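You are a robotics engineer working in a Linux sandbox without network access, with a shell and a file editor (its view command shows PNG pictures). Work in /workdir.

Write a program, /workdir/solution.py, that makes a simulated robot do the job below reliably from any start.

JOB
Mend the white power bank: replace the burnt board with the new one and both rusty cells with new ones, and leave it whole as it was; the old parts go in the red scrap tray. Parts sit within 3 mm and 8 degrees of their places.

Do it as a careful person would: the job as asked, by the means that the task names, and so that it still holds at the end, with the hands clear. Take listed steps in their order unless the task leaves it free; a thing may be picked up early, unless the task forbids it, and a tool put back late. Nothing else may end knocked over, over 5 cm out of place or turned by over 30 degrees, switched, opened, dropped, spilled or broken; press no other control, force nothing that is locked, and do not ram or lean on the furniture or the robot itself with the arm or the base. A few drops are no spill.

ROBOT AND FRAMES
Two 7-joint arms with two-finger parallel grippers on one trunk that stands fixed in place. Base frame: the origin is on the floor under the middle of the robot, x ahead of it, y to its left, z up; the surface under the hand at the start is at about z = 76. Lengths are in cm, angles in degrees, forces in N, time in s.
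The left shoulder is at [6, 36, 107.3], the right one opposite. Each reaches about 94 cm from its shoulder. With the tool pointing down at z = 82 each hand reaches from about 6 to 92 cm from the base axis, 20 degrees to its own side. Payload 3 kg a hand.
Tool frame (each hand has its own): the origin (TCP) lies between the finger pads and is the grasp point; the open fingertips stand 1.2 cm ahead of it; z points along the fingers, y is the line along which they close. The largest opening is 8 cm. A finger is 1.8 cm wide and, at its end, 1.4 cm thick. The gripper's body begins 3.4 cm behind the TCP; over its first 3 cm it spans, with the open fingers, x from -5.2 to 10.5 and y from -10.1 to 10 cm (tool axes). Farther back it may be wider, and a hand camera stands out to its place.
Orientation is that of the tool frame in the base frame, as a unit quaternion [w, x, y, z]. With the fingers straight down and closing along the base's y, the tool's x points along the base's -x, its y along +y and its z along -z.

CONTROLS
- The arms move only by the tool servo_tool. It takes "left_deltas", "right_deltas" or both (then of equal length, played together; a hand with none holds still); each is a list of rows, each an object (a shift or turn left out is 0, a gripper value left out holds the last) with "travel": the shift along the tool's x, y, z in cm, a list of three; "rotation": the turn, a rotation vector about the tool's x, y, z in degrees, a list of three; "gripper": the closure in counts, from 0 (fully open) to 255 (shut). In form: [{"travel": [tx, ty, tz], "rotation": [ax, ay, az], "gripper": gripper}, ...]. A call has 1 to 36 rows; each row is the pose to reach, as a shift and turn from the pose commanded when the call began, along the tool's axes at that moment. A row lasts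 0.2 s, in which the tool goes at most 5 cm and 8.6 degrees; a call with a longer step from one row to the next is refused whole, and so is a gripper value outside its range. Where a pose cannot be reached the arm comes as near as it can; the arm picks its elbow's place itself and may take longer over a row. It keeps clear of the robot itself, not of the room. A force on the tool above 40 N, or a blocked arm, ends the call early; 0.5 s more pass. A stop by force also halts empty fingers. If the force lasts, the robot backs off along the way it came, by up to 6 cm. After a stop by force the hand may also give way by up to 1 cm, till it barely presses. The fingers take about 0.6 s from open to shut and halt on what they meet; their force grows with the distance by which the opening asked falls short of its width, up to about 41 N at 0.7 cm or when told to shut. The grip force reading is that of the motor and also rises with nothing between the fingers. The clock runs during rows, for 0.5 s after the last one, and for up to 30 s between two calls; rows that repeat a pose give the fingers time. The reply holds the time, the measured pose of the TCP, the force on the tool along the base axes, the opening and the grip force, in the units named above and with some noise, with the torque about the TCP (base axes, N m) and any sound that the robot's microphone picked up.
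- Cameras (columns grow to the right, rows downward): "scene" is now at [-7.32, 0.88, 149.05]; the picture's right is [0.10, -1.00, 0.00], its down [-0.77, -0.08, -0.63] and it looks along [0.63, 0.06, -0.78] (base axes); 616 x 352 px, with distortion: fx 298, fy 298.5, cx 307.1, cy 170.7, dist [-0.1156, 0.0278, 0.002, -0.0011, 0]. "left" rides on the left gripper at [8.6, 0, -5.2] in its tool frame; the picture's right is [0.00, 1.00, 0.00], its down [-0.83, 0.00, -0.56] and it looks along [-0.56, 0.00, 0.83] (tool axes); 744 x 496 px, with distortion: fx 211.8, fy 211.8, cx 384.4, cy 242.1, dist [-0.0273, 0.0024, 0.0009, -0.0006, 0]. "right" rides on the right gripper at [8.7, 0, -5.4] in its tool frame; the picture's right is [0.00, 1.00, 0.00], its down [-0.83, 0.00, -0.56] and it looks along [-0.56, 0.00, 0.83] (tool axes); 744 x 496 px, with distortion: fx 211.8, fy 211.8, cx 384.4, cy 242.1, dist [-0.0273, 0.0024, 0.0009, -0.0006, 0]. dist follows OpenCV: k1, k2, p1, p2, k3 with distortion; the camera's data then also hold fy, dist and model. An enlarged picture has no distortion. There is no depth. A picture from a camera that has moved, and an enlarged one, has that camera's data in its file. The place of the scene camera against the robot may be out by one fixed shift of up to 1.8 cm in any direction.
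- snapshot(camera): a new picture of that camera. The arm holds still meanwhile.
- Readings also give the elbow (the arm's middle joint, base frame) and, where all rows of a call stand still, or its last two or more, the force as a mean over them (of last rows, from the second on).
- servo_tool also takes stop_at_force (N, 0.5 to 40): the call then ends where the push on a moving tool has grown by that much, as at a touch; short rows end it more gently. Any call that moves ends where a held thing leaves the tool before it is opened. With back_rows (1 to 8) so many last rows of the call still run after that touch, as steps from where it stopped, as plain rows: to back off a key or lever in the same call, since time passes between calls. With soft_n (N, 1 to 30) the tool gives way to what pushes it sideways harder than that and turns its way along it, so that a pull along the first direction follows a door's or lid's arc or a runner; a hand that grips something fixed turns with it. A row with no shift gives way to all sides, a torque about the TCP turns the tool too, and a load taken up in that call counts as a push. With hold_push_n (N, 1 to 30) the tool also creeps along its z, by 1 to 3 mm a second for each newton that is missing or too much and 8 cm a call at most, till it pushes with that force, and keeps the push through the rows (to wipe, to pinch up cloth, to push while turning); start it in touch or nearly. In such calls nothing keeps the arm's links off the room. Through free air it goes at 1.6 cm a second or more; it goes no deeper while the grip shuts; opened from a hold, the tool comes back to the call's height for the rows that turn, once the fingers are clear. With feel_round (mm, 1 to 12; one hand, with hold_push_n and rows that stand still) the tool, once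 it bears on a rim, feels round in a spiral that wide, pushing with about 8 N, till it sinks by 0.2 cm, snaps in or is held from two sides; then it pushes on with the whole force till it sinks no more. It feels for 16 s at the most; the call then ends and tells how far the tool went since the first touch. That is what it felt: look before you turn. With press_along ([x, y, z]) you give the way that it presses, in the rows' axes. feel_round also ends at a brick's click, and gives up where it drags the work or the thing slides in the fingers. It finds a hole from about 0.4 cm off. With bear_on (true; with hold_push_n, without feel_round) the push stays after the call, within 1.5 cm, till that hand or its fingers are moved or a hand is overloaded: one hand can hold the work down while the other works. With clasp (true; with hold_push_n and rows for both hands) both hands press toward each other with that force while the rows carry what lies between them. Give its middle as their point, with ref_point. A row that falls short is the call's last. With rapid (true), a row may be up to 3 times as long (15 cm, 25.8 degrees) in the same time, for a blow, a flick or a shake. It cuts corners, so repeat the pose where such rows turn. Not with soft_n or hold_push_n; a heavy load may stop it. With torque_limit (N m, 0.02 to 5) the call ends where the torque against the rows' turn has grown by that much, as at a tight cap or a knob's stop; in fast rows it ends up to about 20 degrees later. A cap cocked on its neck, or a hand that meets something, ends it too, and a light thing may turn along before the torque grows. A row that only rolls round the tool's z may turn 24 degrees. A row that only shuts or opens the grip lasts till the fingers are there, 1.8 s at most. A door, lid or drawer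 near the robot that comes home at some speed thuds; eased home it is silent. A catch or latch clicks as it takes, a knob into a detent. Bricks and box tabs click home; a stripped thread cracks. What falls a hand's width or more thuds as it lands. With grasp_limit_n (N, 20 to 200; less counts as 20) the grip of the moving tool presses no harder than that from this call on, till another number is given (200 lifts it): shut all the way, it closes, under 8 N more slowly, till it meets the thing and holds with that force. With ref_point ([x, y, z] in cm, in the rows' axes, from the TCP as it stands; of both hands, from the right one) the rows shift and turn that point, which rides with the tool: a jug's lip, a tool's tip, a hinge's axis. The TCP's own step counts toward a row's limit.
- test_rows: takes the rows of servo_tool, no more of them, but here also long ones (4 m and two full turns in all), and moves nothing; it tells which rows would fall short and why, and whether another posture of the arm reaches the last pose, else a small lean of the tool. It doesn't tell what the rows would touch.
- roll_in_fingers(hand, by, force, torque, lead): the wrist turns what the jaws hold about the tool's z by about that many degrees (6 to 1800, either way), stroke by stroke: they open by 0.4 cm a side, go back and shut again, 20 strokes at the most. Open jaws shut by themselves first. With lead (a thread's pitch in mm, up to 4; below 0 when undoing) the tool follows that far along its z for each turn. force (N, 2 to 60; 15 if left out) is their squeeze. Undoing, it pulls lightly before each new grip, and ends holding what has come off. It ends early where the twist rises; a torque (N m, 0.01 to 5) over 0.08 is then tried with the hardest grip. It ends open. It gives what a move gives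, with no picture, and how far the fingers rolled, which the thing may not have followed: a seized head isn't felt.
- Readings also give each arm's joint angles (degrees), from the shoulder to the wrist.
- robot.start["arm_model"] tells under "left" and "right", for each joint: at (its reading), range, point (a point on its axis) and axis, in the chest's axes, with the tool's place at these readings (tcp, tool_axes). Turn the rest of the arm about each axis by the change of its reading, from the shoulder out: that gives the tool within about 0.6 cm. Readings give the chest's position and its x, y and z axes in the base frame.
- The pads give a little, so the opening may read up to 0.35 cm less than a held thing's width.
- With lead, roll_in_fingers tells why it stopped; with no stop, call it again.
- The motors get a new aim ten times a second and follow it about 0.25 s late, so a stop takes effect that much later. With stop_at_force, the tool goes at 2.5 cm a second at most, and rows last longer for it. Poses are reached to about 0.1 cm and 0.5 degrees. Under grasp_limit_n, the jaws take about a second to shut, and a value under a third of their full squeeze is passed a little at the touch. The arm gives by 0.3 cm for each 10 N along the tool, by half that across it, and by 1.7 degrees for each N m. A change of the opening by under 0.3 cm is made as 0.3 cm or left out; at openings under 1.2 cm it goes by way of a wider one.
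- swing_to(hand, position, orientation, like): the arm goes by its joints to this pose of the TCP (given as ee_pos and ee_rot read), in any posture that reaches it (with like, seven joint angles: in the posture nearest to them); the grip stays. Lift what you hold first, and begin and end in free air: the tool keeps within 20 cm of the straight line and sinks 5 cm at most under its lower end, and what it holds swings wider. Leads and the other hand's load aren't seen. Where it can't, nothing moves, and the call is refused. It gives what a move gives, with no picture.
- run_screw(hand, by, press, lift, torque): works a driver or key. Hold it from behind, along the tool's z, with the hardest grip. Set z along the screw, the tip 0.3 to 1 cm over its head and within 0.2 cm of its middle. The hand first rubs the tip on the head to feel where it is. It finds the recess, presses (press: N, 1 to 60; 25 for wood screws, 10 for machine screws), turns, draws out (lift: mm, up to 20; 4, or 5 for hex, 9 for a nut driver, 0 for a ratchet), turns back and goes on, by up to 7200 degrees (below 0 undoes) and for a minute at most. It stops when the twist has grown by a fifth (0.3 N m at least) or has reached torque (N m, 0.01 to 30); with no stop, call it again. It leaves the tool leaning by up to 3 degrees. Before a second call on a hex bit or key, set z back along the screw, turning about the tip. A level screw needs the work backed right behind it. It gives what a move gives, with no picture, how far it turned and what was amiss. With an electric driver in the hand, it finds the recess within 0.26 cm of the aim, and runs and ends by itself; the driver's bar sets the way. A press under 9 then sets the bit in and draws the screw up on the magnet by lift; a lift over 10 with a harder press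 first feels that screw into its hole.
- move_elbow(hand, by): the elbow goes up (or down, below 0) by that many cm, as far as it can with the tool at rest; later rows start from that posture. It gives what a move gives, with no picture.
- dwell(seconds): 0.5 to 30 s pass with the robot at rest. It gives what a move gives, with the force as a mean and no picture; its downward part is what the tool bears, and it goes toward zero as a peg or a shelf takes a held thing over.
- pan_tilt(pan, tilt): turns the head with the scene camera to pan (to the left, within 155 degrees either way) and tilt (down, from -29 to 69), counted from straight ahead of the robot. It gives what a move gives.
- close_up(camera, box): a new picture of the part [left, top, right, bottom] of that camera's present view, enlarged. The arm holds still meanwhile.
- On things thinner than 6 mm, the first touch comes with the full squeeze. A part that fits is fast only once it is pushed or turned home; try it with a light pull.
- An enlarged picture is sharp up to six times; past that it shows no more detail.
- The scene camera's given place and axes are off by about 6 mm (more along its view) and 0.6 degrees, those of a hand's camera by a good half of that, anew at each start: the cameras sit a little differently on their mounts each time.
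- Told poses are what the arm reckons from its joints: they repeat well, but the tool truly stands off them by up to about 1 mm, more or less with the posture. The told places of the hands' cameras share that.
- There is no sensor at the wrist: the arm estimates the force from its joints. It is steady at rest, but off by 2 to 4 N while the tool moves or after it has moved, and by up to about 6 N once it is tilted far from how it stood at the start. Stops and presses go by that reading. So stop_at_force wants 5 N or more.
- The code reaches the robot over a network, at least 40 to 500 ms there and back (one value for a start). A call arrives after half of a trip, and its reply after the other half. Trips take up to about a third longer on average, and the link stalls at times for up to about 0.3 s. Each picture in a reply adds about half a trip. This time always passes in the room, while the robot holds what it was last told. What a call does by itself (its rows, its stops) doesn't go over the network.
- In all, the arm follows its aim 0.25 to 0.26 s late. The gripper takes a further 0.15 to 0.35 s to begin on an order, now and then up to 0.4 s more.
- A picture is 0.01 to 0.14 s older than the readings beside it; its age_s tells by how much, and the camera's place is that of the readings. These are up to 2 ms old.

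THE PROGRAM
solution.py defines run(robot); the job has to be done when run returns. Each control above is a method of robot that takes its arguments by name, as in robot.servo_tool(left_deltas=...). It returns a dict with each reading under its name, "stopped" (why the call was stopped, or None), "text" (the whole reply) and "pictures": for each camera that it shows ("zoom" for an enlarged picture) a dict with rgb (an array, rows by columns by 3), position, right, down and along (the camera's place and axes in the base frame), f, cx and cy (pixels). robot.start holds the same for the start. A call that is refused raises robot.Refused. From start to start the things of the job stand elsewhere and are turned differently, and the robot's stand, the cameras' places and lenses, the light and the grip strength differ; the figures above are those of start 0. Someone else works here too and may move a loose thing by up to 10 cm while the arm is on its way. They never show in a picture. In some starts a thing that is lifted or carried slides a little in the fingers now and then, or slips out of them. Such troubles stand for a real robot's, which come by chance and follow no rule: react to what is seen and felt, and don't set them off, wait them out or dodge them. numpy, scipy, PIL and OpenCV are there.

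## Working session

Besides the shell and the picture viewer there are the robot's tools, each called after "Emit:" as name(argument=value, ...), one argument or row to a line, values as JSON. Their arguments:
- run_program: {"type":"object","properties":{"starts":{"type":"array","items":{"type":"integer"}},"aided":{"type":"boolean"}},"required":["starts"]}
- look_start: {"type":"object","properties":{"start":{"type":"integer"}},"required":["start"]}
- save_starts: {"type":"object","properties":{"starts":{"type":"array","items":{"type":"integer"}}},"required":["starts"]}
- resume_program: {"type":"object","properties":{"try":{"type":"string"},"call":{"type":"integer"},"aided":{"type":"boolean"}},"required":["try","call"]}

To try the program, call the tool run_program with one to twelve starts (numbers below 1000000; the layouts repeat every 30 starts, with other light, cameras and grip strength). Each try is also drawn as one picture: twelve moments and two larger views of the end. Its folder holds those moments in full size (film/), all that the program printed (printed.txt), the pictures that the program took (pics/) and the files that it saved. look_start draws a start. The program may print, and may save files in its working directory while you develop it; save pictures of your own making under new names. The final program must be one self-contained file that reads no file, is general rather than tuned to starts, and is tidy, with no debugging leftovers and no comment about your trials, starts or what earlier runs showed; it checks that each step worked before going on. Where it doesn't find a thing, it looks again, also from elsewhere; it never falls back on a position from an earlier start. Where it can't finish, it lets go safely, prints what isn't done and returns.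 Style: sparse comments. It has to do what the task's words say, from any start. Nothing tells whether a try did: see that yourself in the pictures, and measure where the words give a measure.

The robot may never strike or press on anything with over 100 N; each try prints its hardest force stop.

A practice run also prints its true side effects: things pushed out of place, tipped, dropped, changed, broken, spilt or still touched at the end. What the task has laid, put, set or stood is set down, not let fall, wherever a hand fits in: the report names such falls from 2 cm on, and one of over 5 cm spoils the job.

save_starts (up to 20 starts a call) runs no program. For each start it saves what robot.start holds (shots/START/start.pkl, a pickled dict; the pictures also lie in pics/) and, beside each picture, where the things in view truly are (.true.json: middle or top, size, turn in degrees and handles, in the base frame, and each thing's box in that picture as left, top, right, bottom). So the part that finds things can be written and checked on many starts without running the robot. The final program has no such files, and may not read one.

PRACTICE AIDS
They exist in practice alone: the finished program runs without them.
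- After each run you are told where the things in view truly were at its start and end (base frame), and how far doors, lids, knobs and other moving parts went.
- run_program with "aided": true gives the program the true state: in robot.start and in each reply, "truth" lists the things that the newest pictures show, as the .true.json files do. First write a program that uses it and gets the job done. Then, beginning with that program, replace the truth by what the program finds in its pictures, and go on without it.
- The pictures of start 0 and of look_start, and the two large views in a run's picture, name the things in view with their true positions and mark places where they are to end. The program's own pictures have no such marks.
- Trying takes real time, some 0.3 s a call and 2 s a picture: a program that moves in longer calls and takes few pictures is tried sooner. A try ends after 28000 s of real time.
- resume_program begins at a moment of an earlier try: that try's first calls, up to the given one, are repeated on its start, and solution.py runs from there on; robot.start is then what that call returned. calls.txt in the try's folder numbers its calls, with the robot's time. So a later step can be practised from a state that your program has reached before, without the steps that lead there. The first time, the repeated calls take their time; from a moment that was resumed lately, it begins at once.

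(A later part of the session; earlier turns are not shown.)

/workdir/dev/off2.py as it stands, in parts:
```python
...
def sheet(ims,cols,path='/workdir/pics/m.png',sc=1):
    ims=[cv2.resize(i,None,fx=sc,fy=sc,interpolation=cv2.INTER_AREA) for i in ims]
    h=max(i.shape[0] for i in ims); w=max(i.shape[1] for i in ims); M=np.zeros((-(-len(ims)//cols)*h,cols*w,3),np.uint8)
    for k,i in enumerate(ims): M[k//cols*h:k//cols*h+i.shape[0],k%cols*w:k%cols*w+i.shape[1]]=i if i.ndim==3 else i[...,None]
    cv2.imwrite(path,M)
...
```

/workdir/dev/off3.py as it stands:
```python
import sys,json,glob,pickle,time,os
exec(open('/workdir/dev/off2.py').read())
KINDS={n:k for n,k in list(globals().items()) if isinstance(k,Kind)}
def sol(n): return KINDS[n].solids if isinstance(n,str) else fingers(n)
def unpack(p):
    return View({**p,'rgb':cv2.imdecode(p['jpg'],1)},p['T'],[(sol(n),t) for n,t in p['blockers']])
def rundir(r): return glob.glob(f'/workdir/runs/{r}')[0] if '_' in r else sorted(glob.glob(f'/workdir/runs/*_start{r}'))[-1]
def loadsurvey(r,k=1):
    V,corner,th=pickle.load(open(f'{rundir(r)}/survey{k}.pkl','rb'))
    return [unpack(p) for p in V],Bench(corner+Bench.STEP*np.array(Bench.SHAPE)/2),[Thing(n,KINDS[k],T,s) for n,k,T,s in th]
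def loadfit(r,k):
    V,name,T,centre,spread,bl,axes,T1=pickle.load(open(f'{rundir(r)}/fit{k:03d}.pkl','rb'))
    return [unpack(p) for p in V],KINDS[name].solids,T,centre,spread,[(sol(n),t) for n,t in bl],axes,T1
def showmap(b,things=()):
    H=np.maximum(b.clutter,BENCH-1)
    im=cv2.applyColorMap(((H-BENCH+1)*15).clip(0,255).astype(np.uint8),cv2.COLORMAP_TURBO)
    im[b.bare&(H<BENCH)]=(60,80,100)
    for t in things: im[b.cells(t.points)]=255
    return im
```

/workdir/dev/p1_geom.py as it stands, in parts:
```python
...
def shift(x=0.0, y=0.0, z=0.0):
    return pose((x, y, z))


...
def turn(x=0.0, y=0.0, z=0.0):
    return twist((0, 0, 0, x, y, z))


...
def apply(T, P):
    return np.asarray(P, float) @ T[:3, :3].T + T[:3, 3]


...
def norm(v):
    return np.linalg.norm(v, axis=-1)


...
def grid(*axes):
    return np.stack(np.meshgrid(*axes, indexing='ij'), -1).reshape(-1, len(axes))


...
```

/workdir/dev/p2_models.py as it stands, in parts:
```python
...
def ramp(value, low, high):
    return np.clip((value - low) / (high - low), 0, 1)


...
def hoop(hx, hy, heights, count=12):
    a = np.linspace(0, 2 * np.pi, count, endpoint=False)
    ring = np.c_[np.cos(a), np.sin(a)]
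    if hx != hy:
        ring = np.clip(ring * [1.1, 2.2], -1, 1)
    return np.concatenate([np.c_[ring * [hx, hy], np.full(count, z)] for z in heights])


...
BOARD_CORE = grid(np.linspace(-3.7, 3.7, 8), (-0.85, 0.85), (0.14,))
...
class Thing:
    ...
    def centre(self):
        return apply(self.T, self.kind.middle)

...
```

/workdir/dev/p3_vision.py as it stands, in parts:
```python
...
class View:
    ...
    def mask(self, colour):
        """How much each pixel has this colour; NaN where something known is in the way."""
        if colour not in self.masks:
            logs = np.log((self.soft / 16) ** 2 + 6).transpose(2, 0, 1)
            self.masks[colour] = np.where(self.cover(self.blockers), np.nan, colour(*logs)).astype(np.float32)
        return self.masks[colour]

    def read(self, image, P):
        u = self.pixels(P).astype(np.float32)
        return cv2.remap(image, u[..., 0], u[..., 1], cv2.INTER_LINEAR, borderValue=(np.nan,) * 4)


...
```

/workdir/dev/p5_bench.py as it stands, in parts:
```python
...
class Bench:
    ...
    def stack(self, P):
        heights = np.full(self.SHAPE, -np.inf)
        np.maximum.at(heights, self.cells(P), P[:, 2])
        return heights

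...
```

View /workdir/pics/m.png

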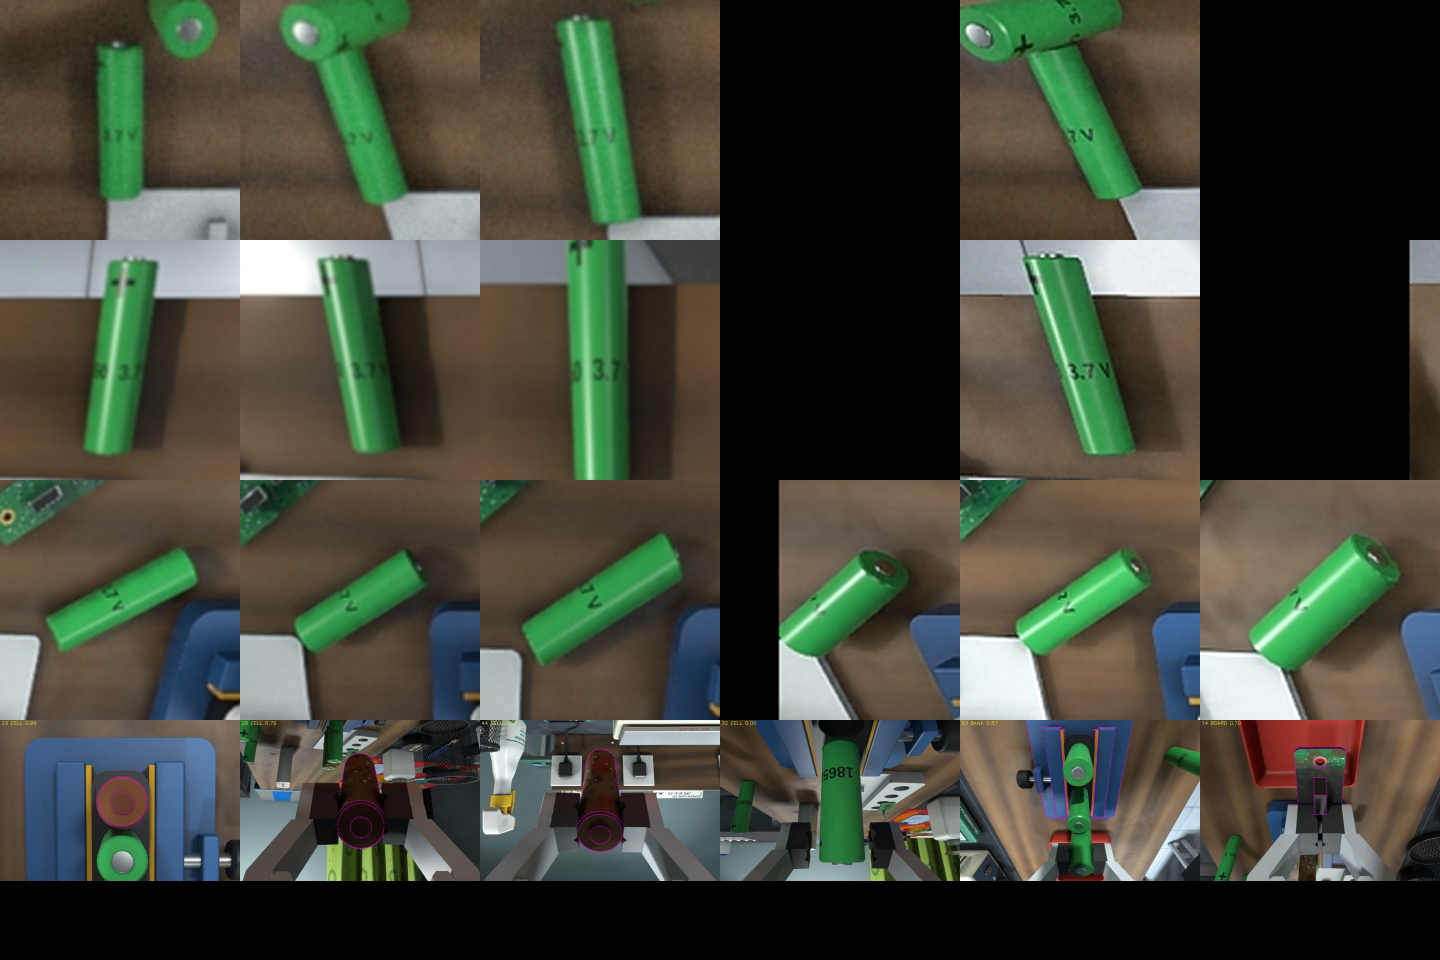

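```bash
cd /workdir && cat > /tmp/c.py <<'E'
exec(open('/workdir/dev/off3.py').read())
def st(name,V,P):
    X=np.concatenate([np.stack([v.read(v.mask(f),P[None])[0] for f in (lambda r,g,b:g,lambda r,g,b:r-g,lambda r,g,b:b-g)],1) for v in V])
    print(name.ljust(10),*[np.nanpercentile(X[:,i],(10,50,90)).round(2) for i in range(3)])
V,b,th=loadsurvey('017_start0',2)
for t in th: print(t.name,t.state,t.centre.round(1),end='; ')
print()
st('wood',V,np.c_[grid(np.arange(36,48,1.),np.arange(12,36,1.)),np.full(288,76)])
st('tray',V,grid(np.arange(57,60,.5),np.arange(19,22,.5),(76.4,)))
a=np.linspace(-2.5,2.5,20)
c=[t for t in th if t.name=='rusty cell']
st('rusty(tr)',V,np.c_[53.3-a*np.sin(np.radians(15)),25+a*np.cos(np.radians(15)),a*0+77.4])
st('burnt',V,grid((55.7,57.1),np.arange(22,29,.3),(76.55,)))
st('board',V,apply([t for t in th if t.name=='new board'][0].T,BOARD_CORE))
st('spacer',V,apply(shift(50.9,46,76)@turn(z=-60),hoop(3.5,.6,(.5,))))
st('shell',V,apply(shift(48.9,-26,76)@turn(z=-90),hoop(4.2,1.1,(.4,3.8,7.3))))
for k in (23,30):
    W,s,T,*_,T1=loadfit('017_start0',k); st('rusty',W,apply(T1,hoop(.7,.7,(3,4,5,6.39))))
V1,_,_=loadsurvey('017_start0',1); ims=[]
for v in V[1:12:3]:
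    o=min(V1,key=lambda o:norm(o.T[:3,3]-v.T[:3,3]))
    d=[v.mask(f)-o.mask(f) for f in (warmth,greenness)]; d=[cv2.blur(x-np.nanmedian(x),(3,3)) for x in d]
    ims+=[v.rgb[:,:,::-1],np.nan_to_num(ramp(np.hypot(*d),.15,.3)*255).astype(np.uint8)]
sheet(ims,4,sc=.55)
E
python /tmp/c.py
```

```text
power bank mounted [54.9  6.  78. ]; shell loose [ 48.8 -25.6  80.1]; burnt board scrapped [56.4 25.7 77. ]; spacer loose [ 70.7 -36.1  76.8]; rusty cell scrapped [53.1 25.7 78.6]; cell mounted [54.9  7.1 82. ]; rusty cell mounted [55.   4.8 81.9]; cell mounted [54.9  2.9 82. ]; scrap tray loose [54.8 24.2 77.2]; new cell loose [42.9 -9.4 79.2]; new cell loose [43.5  4.  79.2]; new board loose [ 63.1 -18.6  77.6]; 
wood       [4.3  4.76 5.25] [-0.07  0.13  0.2 ] [-0.25 -0.15  0.03]
tray       [4.17 4.41 4.6 ] [0.63 0.77 0.98] [-0.12 -0.06 -0.03]
rusty(tr)  [4.35 4.61 4.84] [0.11 0.27 0.58] [-0.37 -0.33 -0.28]
burnt      [3.96 4.07 4.39] [-0.1   0.04  0.32] [-0.22 -0.04 -0.01]
board      [4.49 4.75 4.92] [-0.71 -0.56 -0.34] [-0.37 -0.3  -0.21]
spacer     [4.99 5.08 5.24] [0.31 0.38 0.43] [-0.72 -0.58 -0.42]
shell      [4.65 5.36 5.56] [-0.05 -0.02  0.  ] [-0.05 -0.01  0.  ]
rusty      [4.32 4.36 4.46] [0.42 0.42 0.43] [-0.35 -0.33 -0.32]
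rusty      [4.13 4.86 5.37] [-0.92 -0.27  0.41] [-0.59 -0.33 -0.01]
```

View /workdir/pics/m.png

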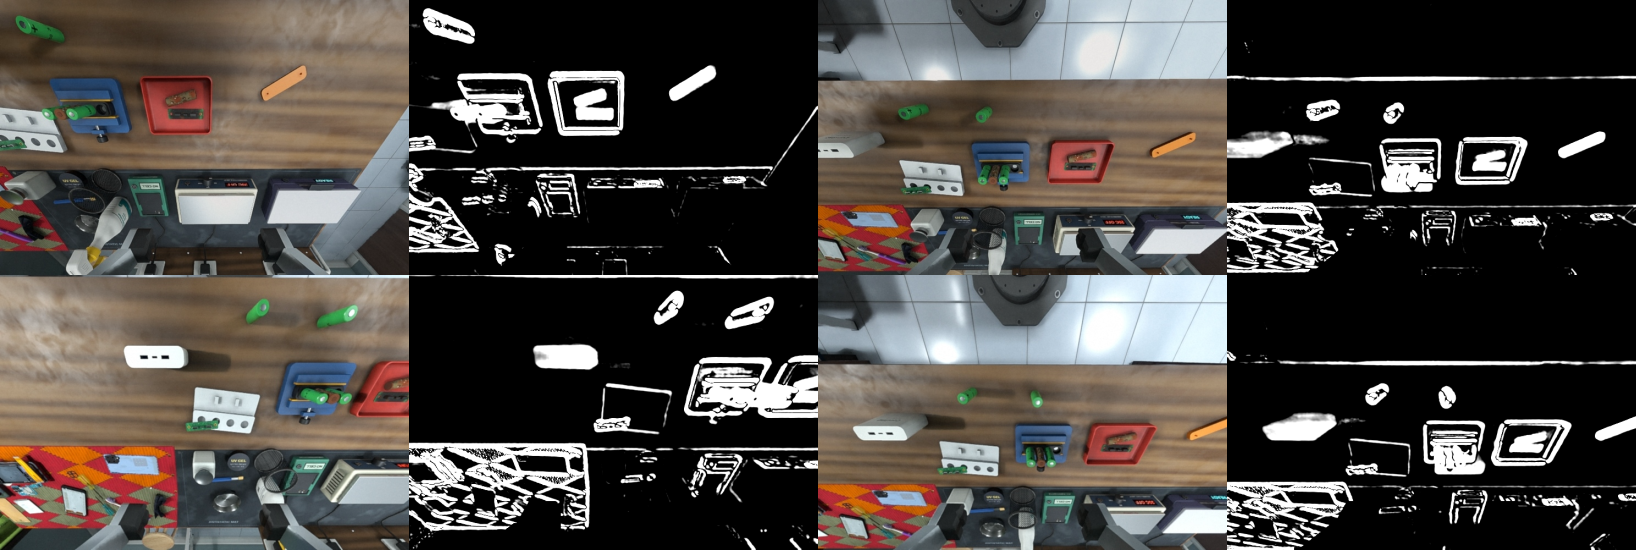

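```bash
cd /workdir && ls && wc -l dev/p*.py && cat dev/p1_geom.py dev/p2_models.py
```

```text
dev
pics
runs
shots
solution.py
start0
tools
  153 dev/p1_geom.py
  186 dev/p2_models.py
  209 dev/p3_vision.py
  150 dev/p4_arm.py
   90 dev/p5_bench.py
  461 dev/p6_job.py
 1249 total
"""Mends the power bank: new board, new cells, old parts into the scrap tray."""
import copy
import heapq
import itertools
from dataclasses import dataclass, field

import cv2
import numpy as np
from scipy import ndimage
from scipy.spatial import cKDTree
from scipy.spatial.transform import Rotation

BENCH = 76.0
random = np.random.default_rng(0)


class Trouble(Exception):
    """The job cannot go on."""


class Lost(Exception):
    """A thing is not where it was thought to be."""


# ---------------------------------------------------------------- poses

def pose(p=(0, 0, 0), R=np.eye(3)):
    p, R = np.asarray(p, float), np.asarray(R, float)
    T = np.zeros(np.broadcast_shapes(p.shape[:-1], R.shape[:-2]) + (4, 4))
    T[..., :3, :3], T[..., :3, 3], T[..., 3, 3] = R, p, 1
    return T


def shift(x=0.0, y=0.0, z=0.0):
    return pose((x, y, z))


def twist(v):
    """Pose from a shift and a rotation vector in degrees."""
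    v = np.array(v, float)
    return pose(v[..., :3], Rotation.from_rotvec(v[..., 3:], degrees=True).as_matrix())


def untwist(T):
    return np.r_[T[:3, 3], Rotation.from_matrix(T[:3, :3]).as_rotvec(degrees=True)]


def turn(x=0.0, y=0.0, z=0.0):
    return twist((0, 0, 0, x, y, z))


def inv(T):
    return pose(-T[:3, :3].T @ T[:3, 3], T[:3, :3].T)


def apply(T, P):
    return np.asarray(P, float) @ T[:3, :3].T + T[:3, 3]


def raised(T, height):
    return shift(z=height) @ T


def norm(v):
    return np.linalg.norm(v, axis=-1)


def unit(v):
    return v / (norm(v)[..., None] + 1e-12)


def heading(T):
    return np.degrees(np.arctan2(T[1, 0], T[0, 0]))


def lean(T):
    return np.degrees(np.arccos(np.clip(T[..., 2, 2], -1, 1)))


def wrap(degrees):
    return (degrees + 180) % 360 - 180


def grid(*axes):
    return np.stack(np.meshgrid(*axes, indexing='ij'), -1).reshape(-1, len(axes))


# ---------------------------------------------------------------- shapes

class Solid:
    """A convex stack of rounded rectangles: (z, half length, half width, corner radius, x, y)."""

    def __init__(self, rings, mark=False, seen=True):
        steps = 6 if max(ring[3] for ring in rings) > 0 else 0
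        corner = np.repeat(np.arange(4), steps + 1)
        a = np.radians(90 * corner + np.tile(np.linspace(0, 90, steps + 1), 4))
        sx, sy = np.array([1, -1, -1, 1])[corner], np.array([1, 1, -1, -1])[corner]
        V = np.array([np.c_[x + sx * (hx - r + 1e-4) + r * np.cos(a), y + sy * (hy - r + 1e-4) + r * np.sin(a),
                            np.full(len(a), z)] for z, hx, hy, r, x, y in rings])
        up, ahead = np.array([0, 0, 1.0]), np.roll(V, -1, 1)
        side = unit(np.cross(ahead[:-1] - V[:-1], V[1:] - V[:-1]))
        cap = np.broadcast_to(up, (1,) + V.shape[1:])
        faces = np.concatenate([-cap, side, cap])

        def rows(*parts):
            return np.concatenate([part.reshape(-1, 3) for part in parts])

        self.a, self.b = rows(V, V[:-1]), rows(ahead, V[1:])
        self.left, self.right = rows(faces[:-1], side), rows(faces[1:], np.roll(side, 1, 1))
        self.sharp = (self.left * self.right).sum(1) < 0.8
        self.corners = rows(V)
        self.normals = rows(side, up, -up)
        self.offsets = (self.normals * rows(V[:-1], V[-1, 0], V[0, 0])).sum(1)
        self.mark, self.seen = mark, seen

    def edges(self, eye):
        sight = unit(eye - self.a)
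        left, right = (sight * self.left).sum(1) > 0, (sight * self.right).sum(1) > 0
        shown = sight[:, 2] > 0.2 if self.mark else (left != right) | (left & self.sharp)
        return self.a[shown], self.b[shown]

    def hides(self, eye, P, grow):
        rate = (P - eye) @ self.normals.T
        t = (self.offsets + grow - self.normals @ eye) / np.where(rate == 0, 1e-12, rate)
        return np.where(rate < 0, t, 0).max(1).clip(0) < np.where(rate >= 0, t, 1).min(1).clip(None, 1)


def block(hx, hy, z0, z1, r=0.0, x=0.0, y=0.0, seen=True):
    return Solid([(z0, hx, hy, r, x, y), (z1, hx, hy, r, x, y)], seen=seen)


def lathe(profile, x=0.0):
    return Solid([(z, r, r, r, x, 0) for z, r in profile])


def outline(hx, hy, z, r, x=0.0):
    return Solid([(z, hx, hy, r, x, 0)], mark=True)


def circle(r, z, x=0.0):
    return outline(r, r, z, r, x)


def skin(solids, gap=0.4):
    """Points spread over the solids."""
    points = []
    for solid in solids:
        if not solid.mark:
            low, high = solid.corners.min(0), solid.corners.max(0)
            P = grid(*[np.linspace(a, b, int((b - a) / gap) + 2) for a, b in zip(low, high)])
            outside = (P @ solid.normals.T - solid.offsets).max(1)
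            points += [P[(outside < 0.01) & (outside > -gap / 2)], solid.corners]
    return np.concatenate(points)


# ---------------------------------------------------------------- colours

def ramp(value, low, high):
    return np.clip((value - low) / (high - low), 0, 1)


def brightness(r, g, b):
    return 16 * np.exp((r + g + b) / 6)


def warmth(r, g, b):
    return r - b


def greenness(r, g, b):
    return 2 * g - r - b


def green(r, g, b):
    return ramp(g - np.maximum(r, b), 0.05, 0.22)


def blue(r, g, b):
    return ramp(b - r, 0.25, 0.45) * ramp(b - g, 0.08, 0.2)


def red(r, g, b):
    return ramp(r - g, 0.45, 0.65) * ramp(b - g, -0.4, -0.25)


def orange(r, g, b):
    return ramp(r - b, 0.85, 1.15) * ramp(g - b, 0.35, 0.55)


def white(r, g, b):
    return ramp(np.ptp([r, g, b], axis=0), 0.3, 0.18) * ramp(g, 3.9, 4.3)


def rust(r, g, b):
    return ramp(r - g, 0.25, 0.4) * ramp(b - g, -0.1, -0.22)


def dark(r, g, b):
    return ramp(np.maximum(r, b), 4.3, 3.9)


# ---------------------------------------------------------------- the hand

DOWN = turn(y=180)
PALM = np.concatenate([
    skin([block(2.3, 10.2, -6, -3.4), block(3.2, 10.2, -10.7, -6), block(2.6, 1.8, -8.4, -4.5, x=-2.6),
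          block(2.15, 2, -9, -4.7, x=9.15), block(3.5, 2, -10, -7.3, x=3.5)], 1.2),
    skin([block(7, 7, -16, -11), block(9.5, 9.5, -29, -16)], 2.5)])


def fingers(width):
    def piece(sign, *rings, seen=True):
        return Solid([(z, hx, (far - near) / 2, 0, 0, sign * (width + near + far) / 2)
                      for z, hx, near, far in rings], seen=seen)

    solids = []
    for sign in (-1, 1):
        for near, far in ((0, 0.943), (0.943, 1.413)):
            solids.append(piece(sign, (-0.493, 0.878, near, far), (1.026, 0.878, near, far), (1.22, 0.53, near, far)))
        solids += [piece(sign, (-1.9, 1.005, 1.585, 2.335), (-0.538, 0.905, 0.802, 1.56)),
                   piece(sign, (-3.4, 1.1, 0.6, 2.7), (-1.9, 1.05, 1.3, 2.6), seen=False)]
    return solids + [block(2.2, 10.2, -3.9, -3.4, seen=False)]


TIPS = np.concatenate([solid.corners for solid in fingers(3)[:-1]])


def hand(*widths):
    return np.concatenate([PALM] + [skin(fingers(width)[:-1], 0.5) for width in widths])


# ---------------------------------------------------------------- the things

@dataclass(eq=False)
class Grip:
    pose: np.ndarray
    width: float
    opening: float
    cost: float
    exact: bool

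    def __post_init__(self):
        self.hand = hand(self.width, self.opening)


@dataclass(eq=False)
class Kind:
    """Origin in the middle of the underside, x along the length, z up."""
    solids: list
    probes: list
    rests: list
    grips: list = field(default_factory=list)
    spins: tuple = (0, 180)

    def __post_init__(self):
        self.skin = skin(self.solids)
        self.middle = (self.skin.min(0) + self.skin.max(0)) / 2


def grip(x, z, width, opening, pitch=0, spin=0, cost=0.0):
    return Grip(shift(x, 0, z) @ turn(z=spin) @ DOWN @ turn(y=pitch), width, opening, cost, pitch == spin == x == 0)


def hoop(hx, hy, heights, count=12):
    a = np.linspace(0, 2 * np.pi, count, endpoint=False)
    ring = np.c_[np.cos(a), np.sin(a)]
    if hx != hy:
        ring = np.clip(ring * [1.1, 2.2], -1, 1)
    return np.concatenate([np.c_[ring * [hx, hy], np.full(count, z)] for z in heights])


def pairs(make):
    return [solid for sign in (-1, 1) for solid in make(sign)]


SLOTS = (-3.15, -1.05, 1.05, 3.15)
CELL_SEAT, SHELL_SEAT, SPACER_SEAT, BOARD_SEAT = 2.8, 3.6, 8.9, 9.78
TRAY_FLOOR = 0.4

VICE = [block(6.58, 5.18, 0, 1.82, 1.0), block(4.7, 1.455, 1.82, 3.6, 0.9, seen=False),
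        block(4.39, 1.2, 3.6, 4.1, 0.7, seen=False),
        *pairs(lambda s: [block(5.16, 0.762, 1.82, 3.18, y=s * 2.508), block(4.99, 0.145, 1.82, 3.19, y=s * 1.6)])]
CELL_SOLIDS = [lathe([(0, 0.92), (6.31, 0.92), (6.39, 0.84)]), circle(0.39, 6.48)]
BOARD_SOLIDS = [block(4.0, 1.1, 0, 0.14, 0.3), block(0.43, 0.137, 0.14, 1.175),
                *pairs(lambda s: [block(0.646, 0.266, 0.14, 1.175, x=s * 1.7),
                                  circle(0.256, 0.14, s * 3.24), circle(0.345, 0.14, s * 3.24)])]
CELL_CORE, CELL_HALO = hoop(0.6, 0.6, (0.3, 2.2, 4.2, 6.1), 6), hoop(1.6, 1.6, (-0.6, 2, 4.5, 7.1), 8)
BOARD_CORE = grid(np.linspace(-3.7, 3.7, 8), (-0.85, 0.85), (0.14,))
BOARD_HALO = hoop(4.6, 1.7, (0.1,), 20)
CELL_GRIPS = [grip(0, 5.7, 1.75, 3.4, pitch) for pitch in (0, -20, 20, -35, 35, -45, 45, -55, 55)]
RUSTY_GRIPS = [*[grip(0, 5.9, 1.75, 3.2, pitch) for pitch in (0, -20, 20, -30, 30)],
               *[grip(0, 3.2, 1.75, 3.4, pitch) for pitch in (-90, 90)]]
BOARD_GRIPS = [grip(0, 1.6, 0.24, 1.6),
               *[grip(x, 1.6 + abs(pitch) / 250, 0.5, 1.8, pitch, cost=1)
                 for x in (-1.7, 1.7) for pitch in (0, -15, 15, -30, 30)],
               *[grip(0, 1.6 + abs(pitch) / 250, 4.65, 6, pitch, 90, cost=2) for pitch in (0, -15, 15, -30, 30)]]
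UPRIGHT, LYING = turn(), turn(y=90)

CELL = Kind(CELL_SOLIDS, [(green, CELL_CORE, 1.5), (green, CELL_HALO, -1)],
            [UPRIGHT, LYING], CELL_GRIPS, tuple(range(0, 360, 15)))
RUSTY = Kind(CELL_SOLIDS, [(rust, CELL_CORE, 1.5), (rust, CELL_HALO, -1)],
             [UPRIGHT, LYING], RUSTY_GRIPS, CELL.spins)
BOARD = Kind(BOARD_SOLIDS, [(green, BOARD_CORE, 1.3), (green, BOARD_HALO, -0.7),
                            (green, grid((-2, -1.4, 1.4, 2), (0,), (1.17,)), -0.3)], [UPRIGHT], BOARD_GRIPS)
BURNT = Kind(BOARD_SOLIDS, [(dark, BOARD_CORE, 1.2), (dark, BOARD_HALO, -1)], [UPRIGHT], BOARD_GRIPS)
SPACER = Kind([block(4.335, 1.18, 0, 0.88, 0.7),
               *pairs(lambda s: [lathe([(0.88, 0.165), (1.22, 0.165), (1.48, 0.08)], s * 3.24)])],
              [(orange, hoop(3.9, 0.9, (0.2, 0.7)), 1.3), (orange, hoop(5, 1.9, (0.4,), 20), -1)],
              [UPRIGHT], [grip(0, 1.35, 2.3, 4)])
SHELL = Kind([block(4.7, 1.455, 0, 7.69, 0.91), outline(0.425, 0.136, 7.69, 0.05),
              *pairs(lambda s: [outline(0.636, 0.266, 7.69, 0.05, s * 1.7)])],
             [(white, hoop(4.2, 1.1, (0.4, 3.8, 7.3)), 1.5), (white, hoop(5.5, 2.3, (-0.8, 3.8, 8.5)), -1)],
             [UPRIGHT], [grip(0, 6.6, 2.85, 5)])
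TRAY = Kind([block(7, 5.5, 0, TRAY_FLOOR), *pairs(lambda s: [block(7, 0.2, 0, 2.5, y=s * 5.3),
                                                             block(0.2, 5.5, 0, 2.5, x=s * 6.8)])],
            [(red, hoop(6.7, 5.2, (2.3,), 32), 1.3), (red, hoop(7.7, 6.2, (2.5,), 32), -1)], [UPRIGHT])
BANK = Kind(VICE, [(blue, grid((-5.8, -2, 2, 5.8), (-4.5, -2.6, 2.6, 4.5), (2.0,)), 1),
                   (blue, hoop(7.8, 6.4, (1.0,), 20), -0.5),
                   (white, hoop(3.9, 0.9, (5, 8, 10.8)), 0.5)], [UPRIGHT])


@dataclass(eq=False)
class Thing:
    name: str
    kind: Kind
    T: np.ndarray = None
    state: str = 'loose'

    @property
    def centre(self):
        return apply(self.T, self.kind.middle)

    @property
    def points(self):
        return apply(self.T, self.kind.skin)

    @property
    def body(self):
        return self.kind.solids, self.T
```

```bash
cd /workdir && cat dev/p3_vision.py
```

```text
# ---------------------------------------------------------------- pictures

def camera_pose(picture):
    axes = np.c_[picture['right'], picture['down'], picture['along']]
    return pose(picture['position'], Rotation.from_matrix(axes).as_matrix())


class View:
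    def __init__(self, picture, T=None, blockers=()):
        self.f, self.centre = picture['f'], np.array([picture['cx'], picture['cy']], float)
        self.T = camera_pose(picture) if T is None else T
        self.blockers = list(blockers)
        self.rgb = np.ascontiguousarray(picture['rgb'])
        if picture.get('dist') is not None:
            K = np.array([[self.f, 0, self.centre[0]], [0, picture['fy'], self.centre[1]], [0, 0, 1]])
            self.rgb = cv2.undistort(self.rgb, K, np.array(picture['dist'], float))
        self.size = np.array(self.rgb.shape[1::-1])
        self.soft = cv2.GaussianBlur(16 * np.sqrt(self.rgb.astype(np.float32)), (0, 0), 0.7)
        self.masks = {}

    def project(self, Q):
        return Q[..., :2] / np.maximum(Q[..., 2:], 0.5) * self.f + self.centre

    def pixels(self, P):
        return self.project(apply(inv(self.T), P))

    def inside(self, u, margin=0):
        return ((u >= margin) & (u <= self.size - 1 - margin)).all(-1)

    def cover(self, bodies, grow=3):
        covered = np.zeros(self.rgb.shape[:2], np.uint8)
        for solids, T in bodies:
            for solid in solids:
                u = self.pixels(apply(T, solid.corners)).clip(-5000, 5000)
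                cv2.fillConvexPoly(covered, cv2.convexHull(u.round().astype(np.int32)), 1)
        return cv2.dilate(covered, np.ones((2 * grow + 1,) * 2, np.uint8)) > 0

    def without(self, bodies):
        view = copy.copy(self)
        view.blockers, view.masks = self.blockers + bodies, {}
        return view

    def mask(self, colour):
        """How much each pixel has this colour; NaN where something known is in the way."""
        if colour not in self.masks:
            logs = np.log((self.soft / 16) ** 2 + 6).transpose(2, 0, 1)
            self.masks[colour] = np.where(self.cover(self.blockers), np.nan, colour(*logs)).astype(np.float32)
        return self.masks[colour]

    def read(self, image, P):
        u = self.pixels(P).astype(np.float32)
        return cv2.remap(image, u[..., 0], u[..., 1], cv2.INTER_LINEAR, borderValue=(np.nan,) * 4)


# ---------------------------------------------------------------- finding things by colour

def shade(views, colour, P, doubt=0.5):
    """Mean of a colour at the points P over the views that see them."""
    values = np.array([view.read(view.mask(colour), P) for view in views])
    return np.nansum(values, 0) / np.maximum(np.isfinite(values).sum(0), doubt)


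def likeness(kind, views, poses):
    score = 0
    for colour, points, weight in kind.probes:
        P = points @ poses[:, :3, :3].transpose(0, 2, 1) + poses[:, None, :3, 3]
        score = score + weight * shade(views, colour, P, min(2, len(views))).mean(1)
    return score


def resting(kind, rest, v):
    """Poses for rows of (x, y, height of the lowest point, tilt about x, tilt about y, heading)."""
    T = twist(v * [0, 0, 0, 1, 1, 0]) @ twist(v * [0, 0, 0, 0, 0, 1]) @ rest @ pose(-kind.middle)
    corners = np.concatenate([solid.corners for solid in kind.solids])
    T[:, 2, 3] = BENCH + v[:, 2] - (T[:, 2, :3] @ corners.T).min(1)
    T[:, :2, 3] += v[:, :2]
    return T


def find(kind, views, places, loose=True):
    """The pose near one of the places that best fits the colours, and its score."""
    colour, core, _ = kind.probes[0]
    best = (-1, None)
    for rest in kind.rests:
        height = (apply(resting(kind, rest, np.zeros((1, 6)))[0], core)[:, 2]).mean()
        likely = places
        if np.ptp(core, axis=0)[1] < 3:
            P = np.stack([np.c_[places, np.full(len(places), height + lift)] for lift in (0, 0.8, 1.6)])
            likely = places[shade(views, colour, P, min(2, len(views))).max(0) > 0.3]
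        if len(likely) == 0:
            continue
        count = int(np.clip(6 * len(likely), 1500, 24000))
        v = np.c_[likely[random.integers(len(likely), size=count)], random.uniform(0, 1.5 * loose, count),
                  np.zeros((count, 2)), random.uniform(-180, 180, count)]
        for scale in np.geomspace(1, 0.08, 9):
            v[:, 2] = v[:, 2].clip(0, 3)
            score = likeness(kind, views, resting(kind, rest, v)) - 0.002 * norm(v[:, 3:5]) - 0.02 * v[:, 2]
            order = np.argsort(-score)[:int(15 + 100 * scale)]
            best = max(best, (score[order[0]], resting(kind, rest, v[order[:1]])[0]), key=lambda pair: pair[0])
            v = v[order[random.integers(len(order), size=800)]]
            v += scale * random.normal(size=v.shape) * [0.5, 0.5, 0.4 * loose, 8 * loose, 8 * loose, 12]
    return best


# ---------------------------------------------------------------- fitting models to edges

def rims(view, solids, T, blockers):
    """Visible points on the edges of solids that lie at T in the camera's frame, and the edges' directions."""
    eye, points, ways = inv(T)[:3, 3], [np.zeros((0, 3))], [np.zeros((0, 3))]
    for solid in solids:
        a, b = solid.edges(eye)
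        if solid.seen and len(a):
            length = norm(view.project(apply(T, b)) - view.project(apply(T, a))).clip(1e-6, 900)
            ends = np.cumsum(length)
            along = np.arange(3, ends[-1], 6)
            k = np.searchsorted(ends, along)
            P = b[k] - (b - a)[k] * ((ends[k] - along) / length[k])[:, None]
            shown = view.inside(view.project(apply(T, P)), 4)
            for other in solids:
                if other is not solid and not other.mark:
                    shown &= ~other.hides(eye, P, -0.01)
            points.append(P[shown])
            ways.append(unit(b - a)[k][shown])
    P, D = np.concatenate(points), np.concatenate(ways)
    for others, there in [*blockers, *view.blockers]:
        camera = inv(there) @ view.T
        for other in others:
            if not other.mark:
                shown = ~other.hides(camera[:3, 3], apply(camera @ T, P), 0.03)
                P, D = P[shown], D[shown]
    return P, D


def profiles(view, u, normal, reach):
    """Strength and exact place of the picture's edges along each normal."""
    steps = np.arange(-reach - 1, reach + 2)
    at = (u[:, None] + normal[:, None] * steps[:, None]).astype(np.float32)
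    gx, gy = (cv2.remap(cv2.Sobel(view.soft, -1, dx, 1 - dx, scale=1 / 8), at[..., 0], at[..., 1], cv2.INTER_CUBIC)
              for dx in (1, 0))
    nx, ny = normal.T[:, :, None, None]
    across, along = norm(gx * nx + gy * ny), norm(gx * ny - gy * nx)
    a, b, c = across[:, :-2], across[:, 1:-1], across[:, 2:]
    peak = (b >= a) & (b > c) & (b > 1.2) & (b > 2 * along[:, 1:-1])
    return np.where(peak, b / (b + 3), 0), steps[1:-1] + np.where(peak, (a - c) / (a - 2 * b + c - 1e-6) / 2, 0)


def hunt(J, strength, start):
    """The step (in spreads) that lays most model edges on edges of the picture."""
    count, reach = len(J), strength.shape[1] // 2
    cloud = start * random.normal(size=(2500, J.shape[1]))
    cloud[0] = 0
    for blur in np.geomspace(max(reach / 12, 1.5), 1.0, 7):
        table = np.tanh(ndimage.gaussian_filter1d(strength, blur, mode='constant') * blur * 2.5)
        at = (cloud @ J.T + reach + 0.5).clip(0, 2 * reach).astype(int)
        score = table[np.arange(count), at].mean(1) - 0.002 * (cloud ** 2).sum(1)
        kept = cloud[np.argsort(-score)[:40]]
        scatter = np.linalg.inv(J.T @ J / count / (0.6 * blur) ** 2 + np.eye(J.shape[1]) / (0.4 * start) ** 2)
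        cloud = kept[random.integers(40, size=1000)]
        cloud = np.r_[kept, cloud + random.normal(size=cloud.shape) @ np.linalg.cholesky(scatter).T]
    return kept[0]


def fit(scene, spread, blockers=()):
    """Fits x, where scene(x) lists (view, solids, their pose in the camera's frame).

    Returns x and, for each item, the share of the model's edges that the picture shows.
    """
    spread = np.array(spread, float)
    x = np.zeros(len(spread))
    for start in (1, 0.25, 0, 0):
        items = scene(x * spread)
        moved = [scene((x + 1e-3 * step) * spread) for step in np.eye(len(x))]
        found = []
        for i, (view, solids, T) in enumerate(items):
            P, D = rims(view, solids, T, blockers)
            u = view.project(apply(T, P))
            normal = unit(view.project(apply(T, P + 0.01 * D)) - u)[:, ::-1] * [1, -1]
            J = np.array([((view.project(apply(other[i][2], P)) - u) * normal).sum(1) for other in moved]).T * 1e3
            found.append((view, u, normal, J))
        J = np.concatenate([item[3] for item in found])
        if len(J) < 30:
            return x * spread, np.zeros(len(items))
        reach = int(min(5 + 2.5 * start * norm(J).max(), 200))
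        strength, place = map(np.concatenate, zip(*[profiles(*item[:3], reach) for item in found if len(item[1])]))
        telling = (J @ np.linalg.inv(J.T @ J + 50 * np.eye(len(x))) * J).sum(1)
        some = random.choice(len(J), 600, p=telling / telling.sum())
        step = hunt(J[some], strength[some], start) if start else np.zeros(len(x))
        for blur in (2, 1.5, 1, 0.8, 0.8):
            off = place - (J @ step)[:, None]
            weight = strength * np.exp(-0.5 * (off / blur) ** 2)
            pick = np.arange(len(J)), weight.argmax(1)
            off, weight = off[pick], weight[pick]
            step = step + np.linalg.solve(J.T * weight @ J + 4 * np.eye(len(x)), J.T * weight @ off - 4 * (x + step))
        x = x + step
    hits = np.split((abs(off) < 1.3) & (weight > 0), np.cumsum([len(item[1]) for item in found])[:-1])
    return x * spread, np.array([hit.sum() / max(len(hit), 20) for hit in hits])


def fit_pose(views, solids, T, centre, spread, blockers=(), axes=np.eye(4)):
    """Refines the pose T; the spread counts along the given axes and about the centre."""
    frame = pose(centre, axes[:3, :3])

    def moved(x):
        return frame @ twist(x) @ inv(frame) @ T

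    x, shares = fit(lambda x: [(view, solids, inv(view.T) @ moved(x)) for view in views], spread, blockers)
    return moved(x), shares.min()
```

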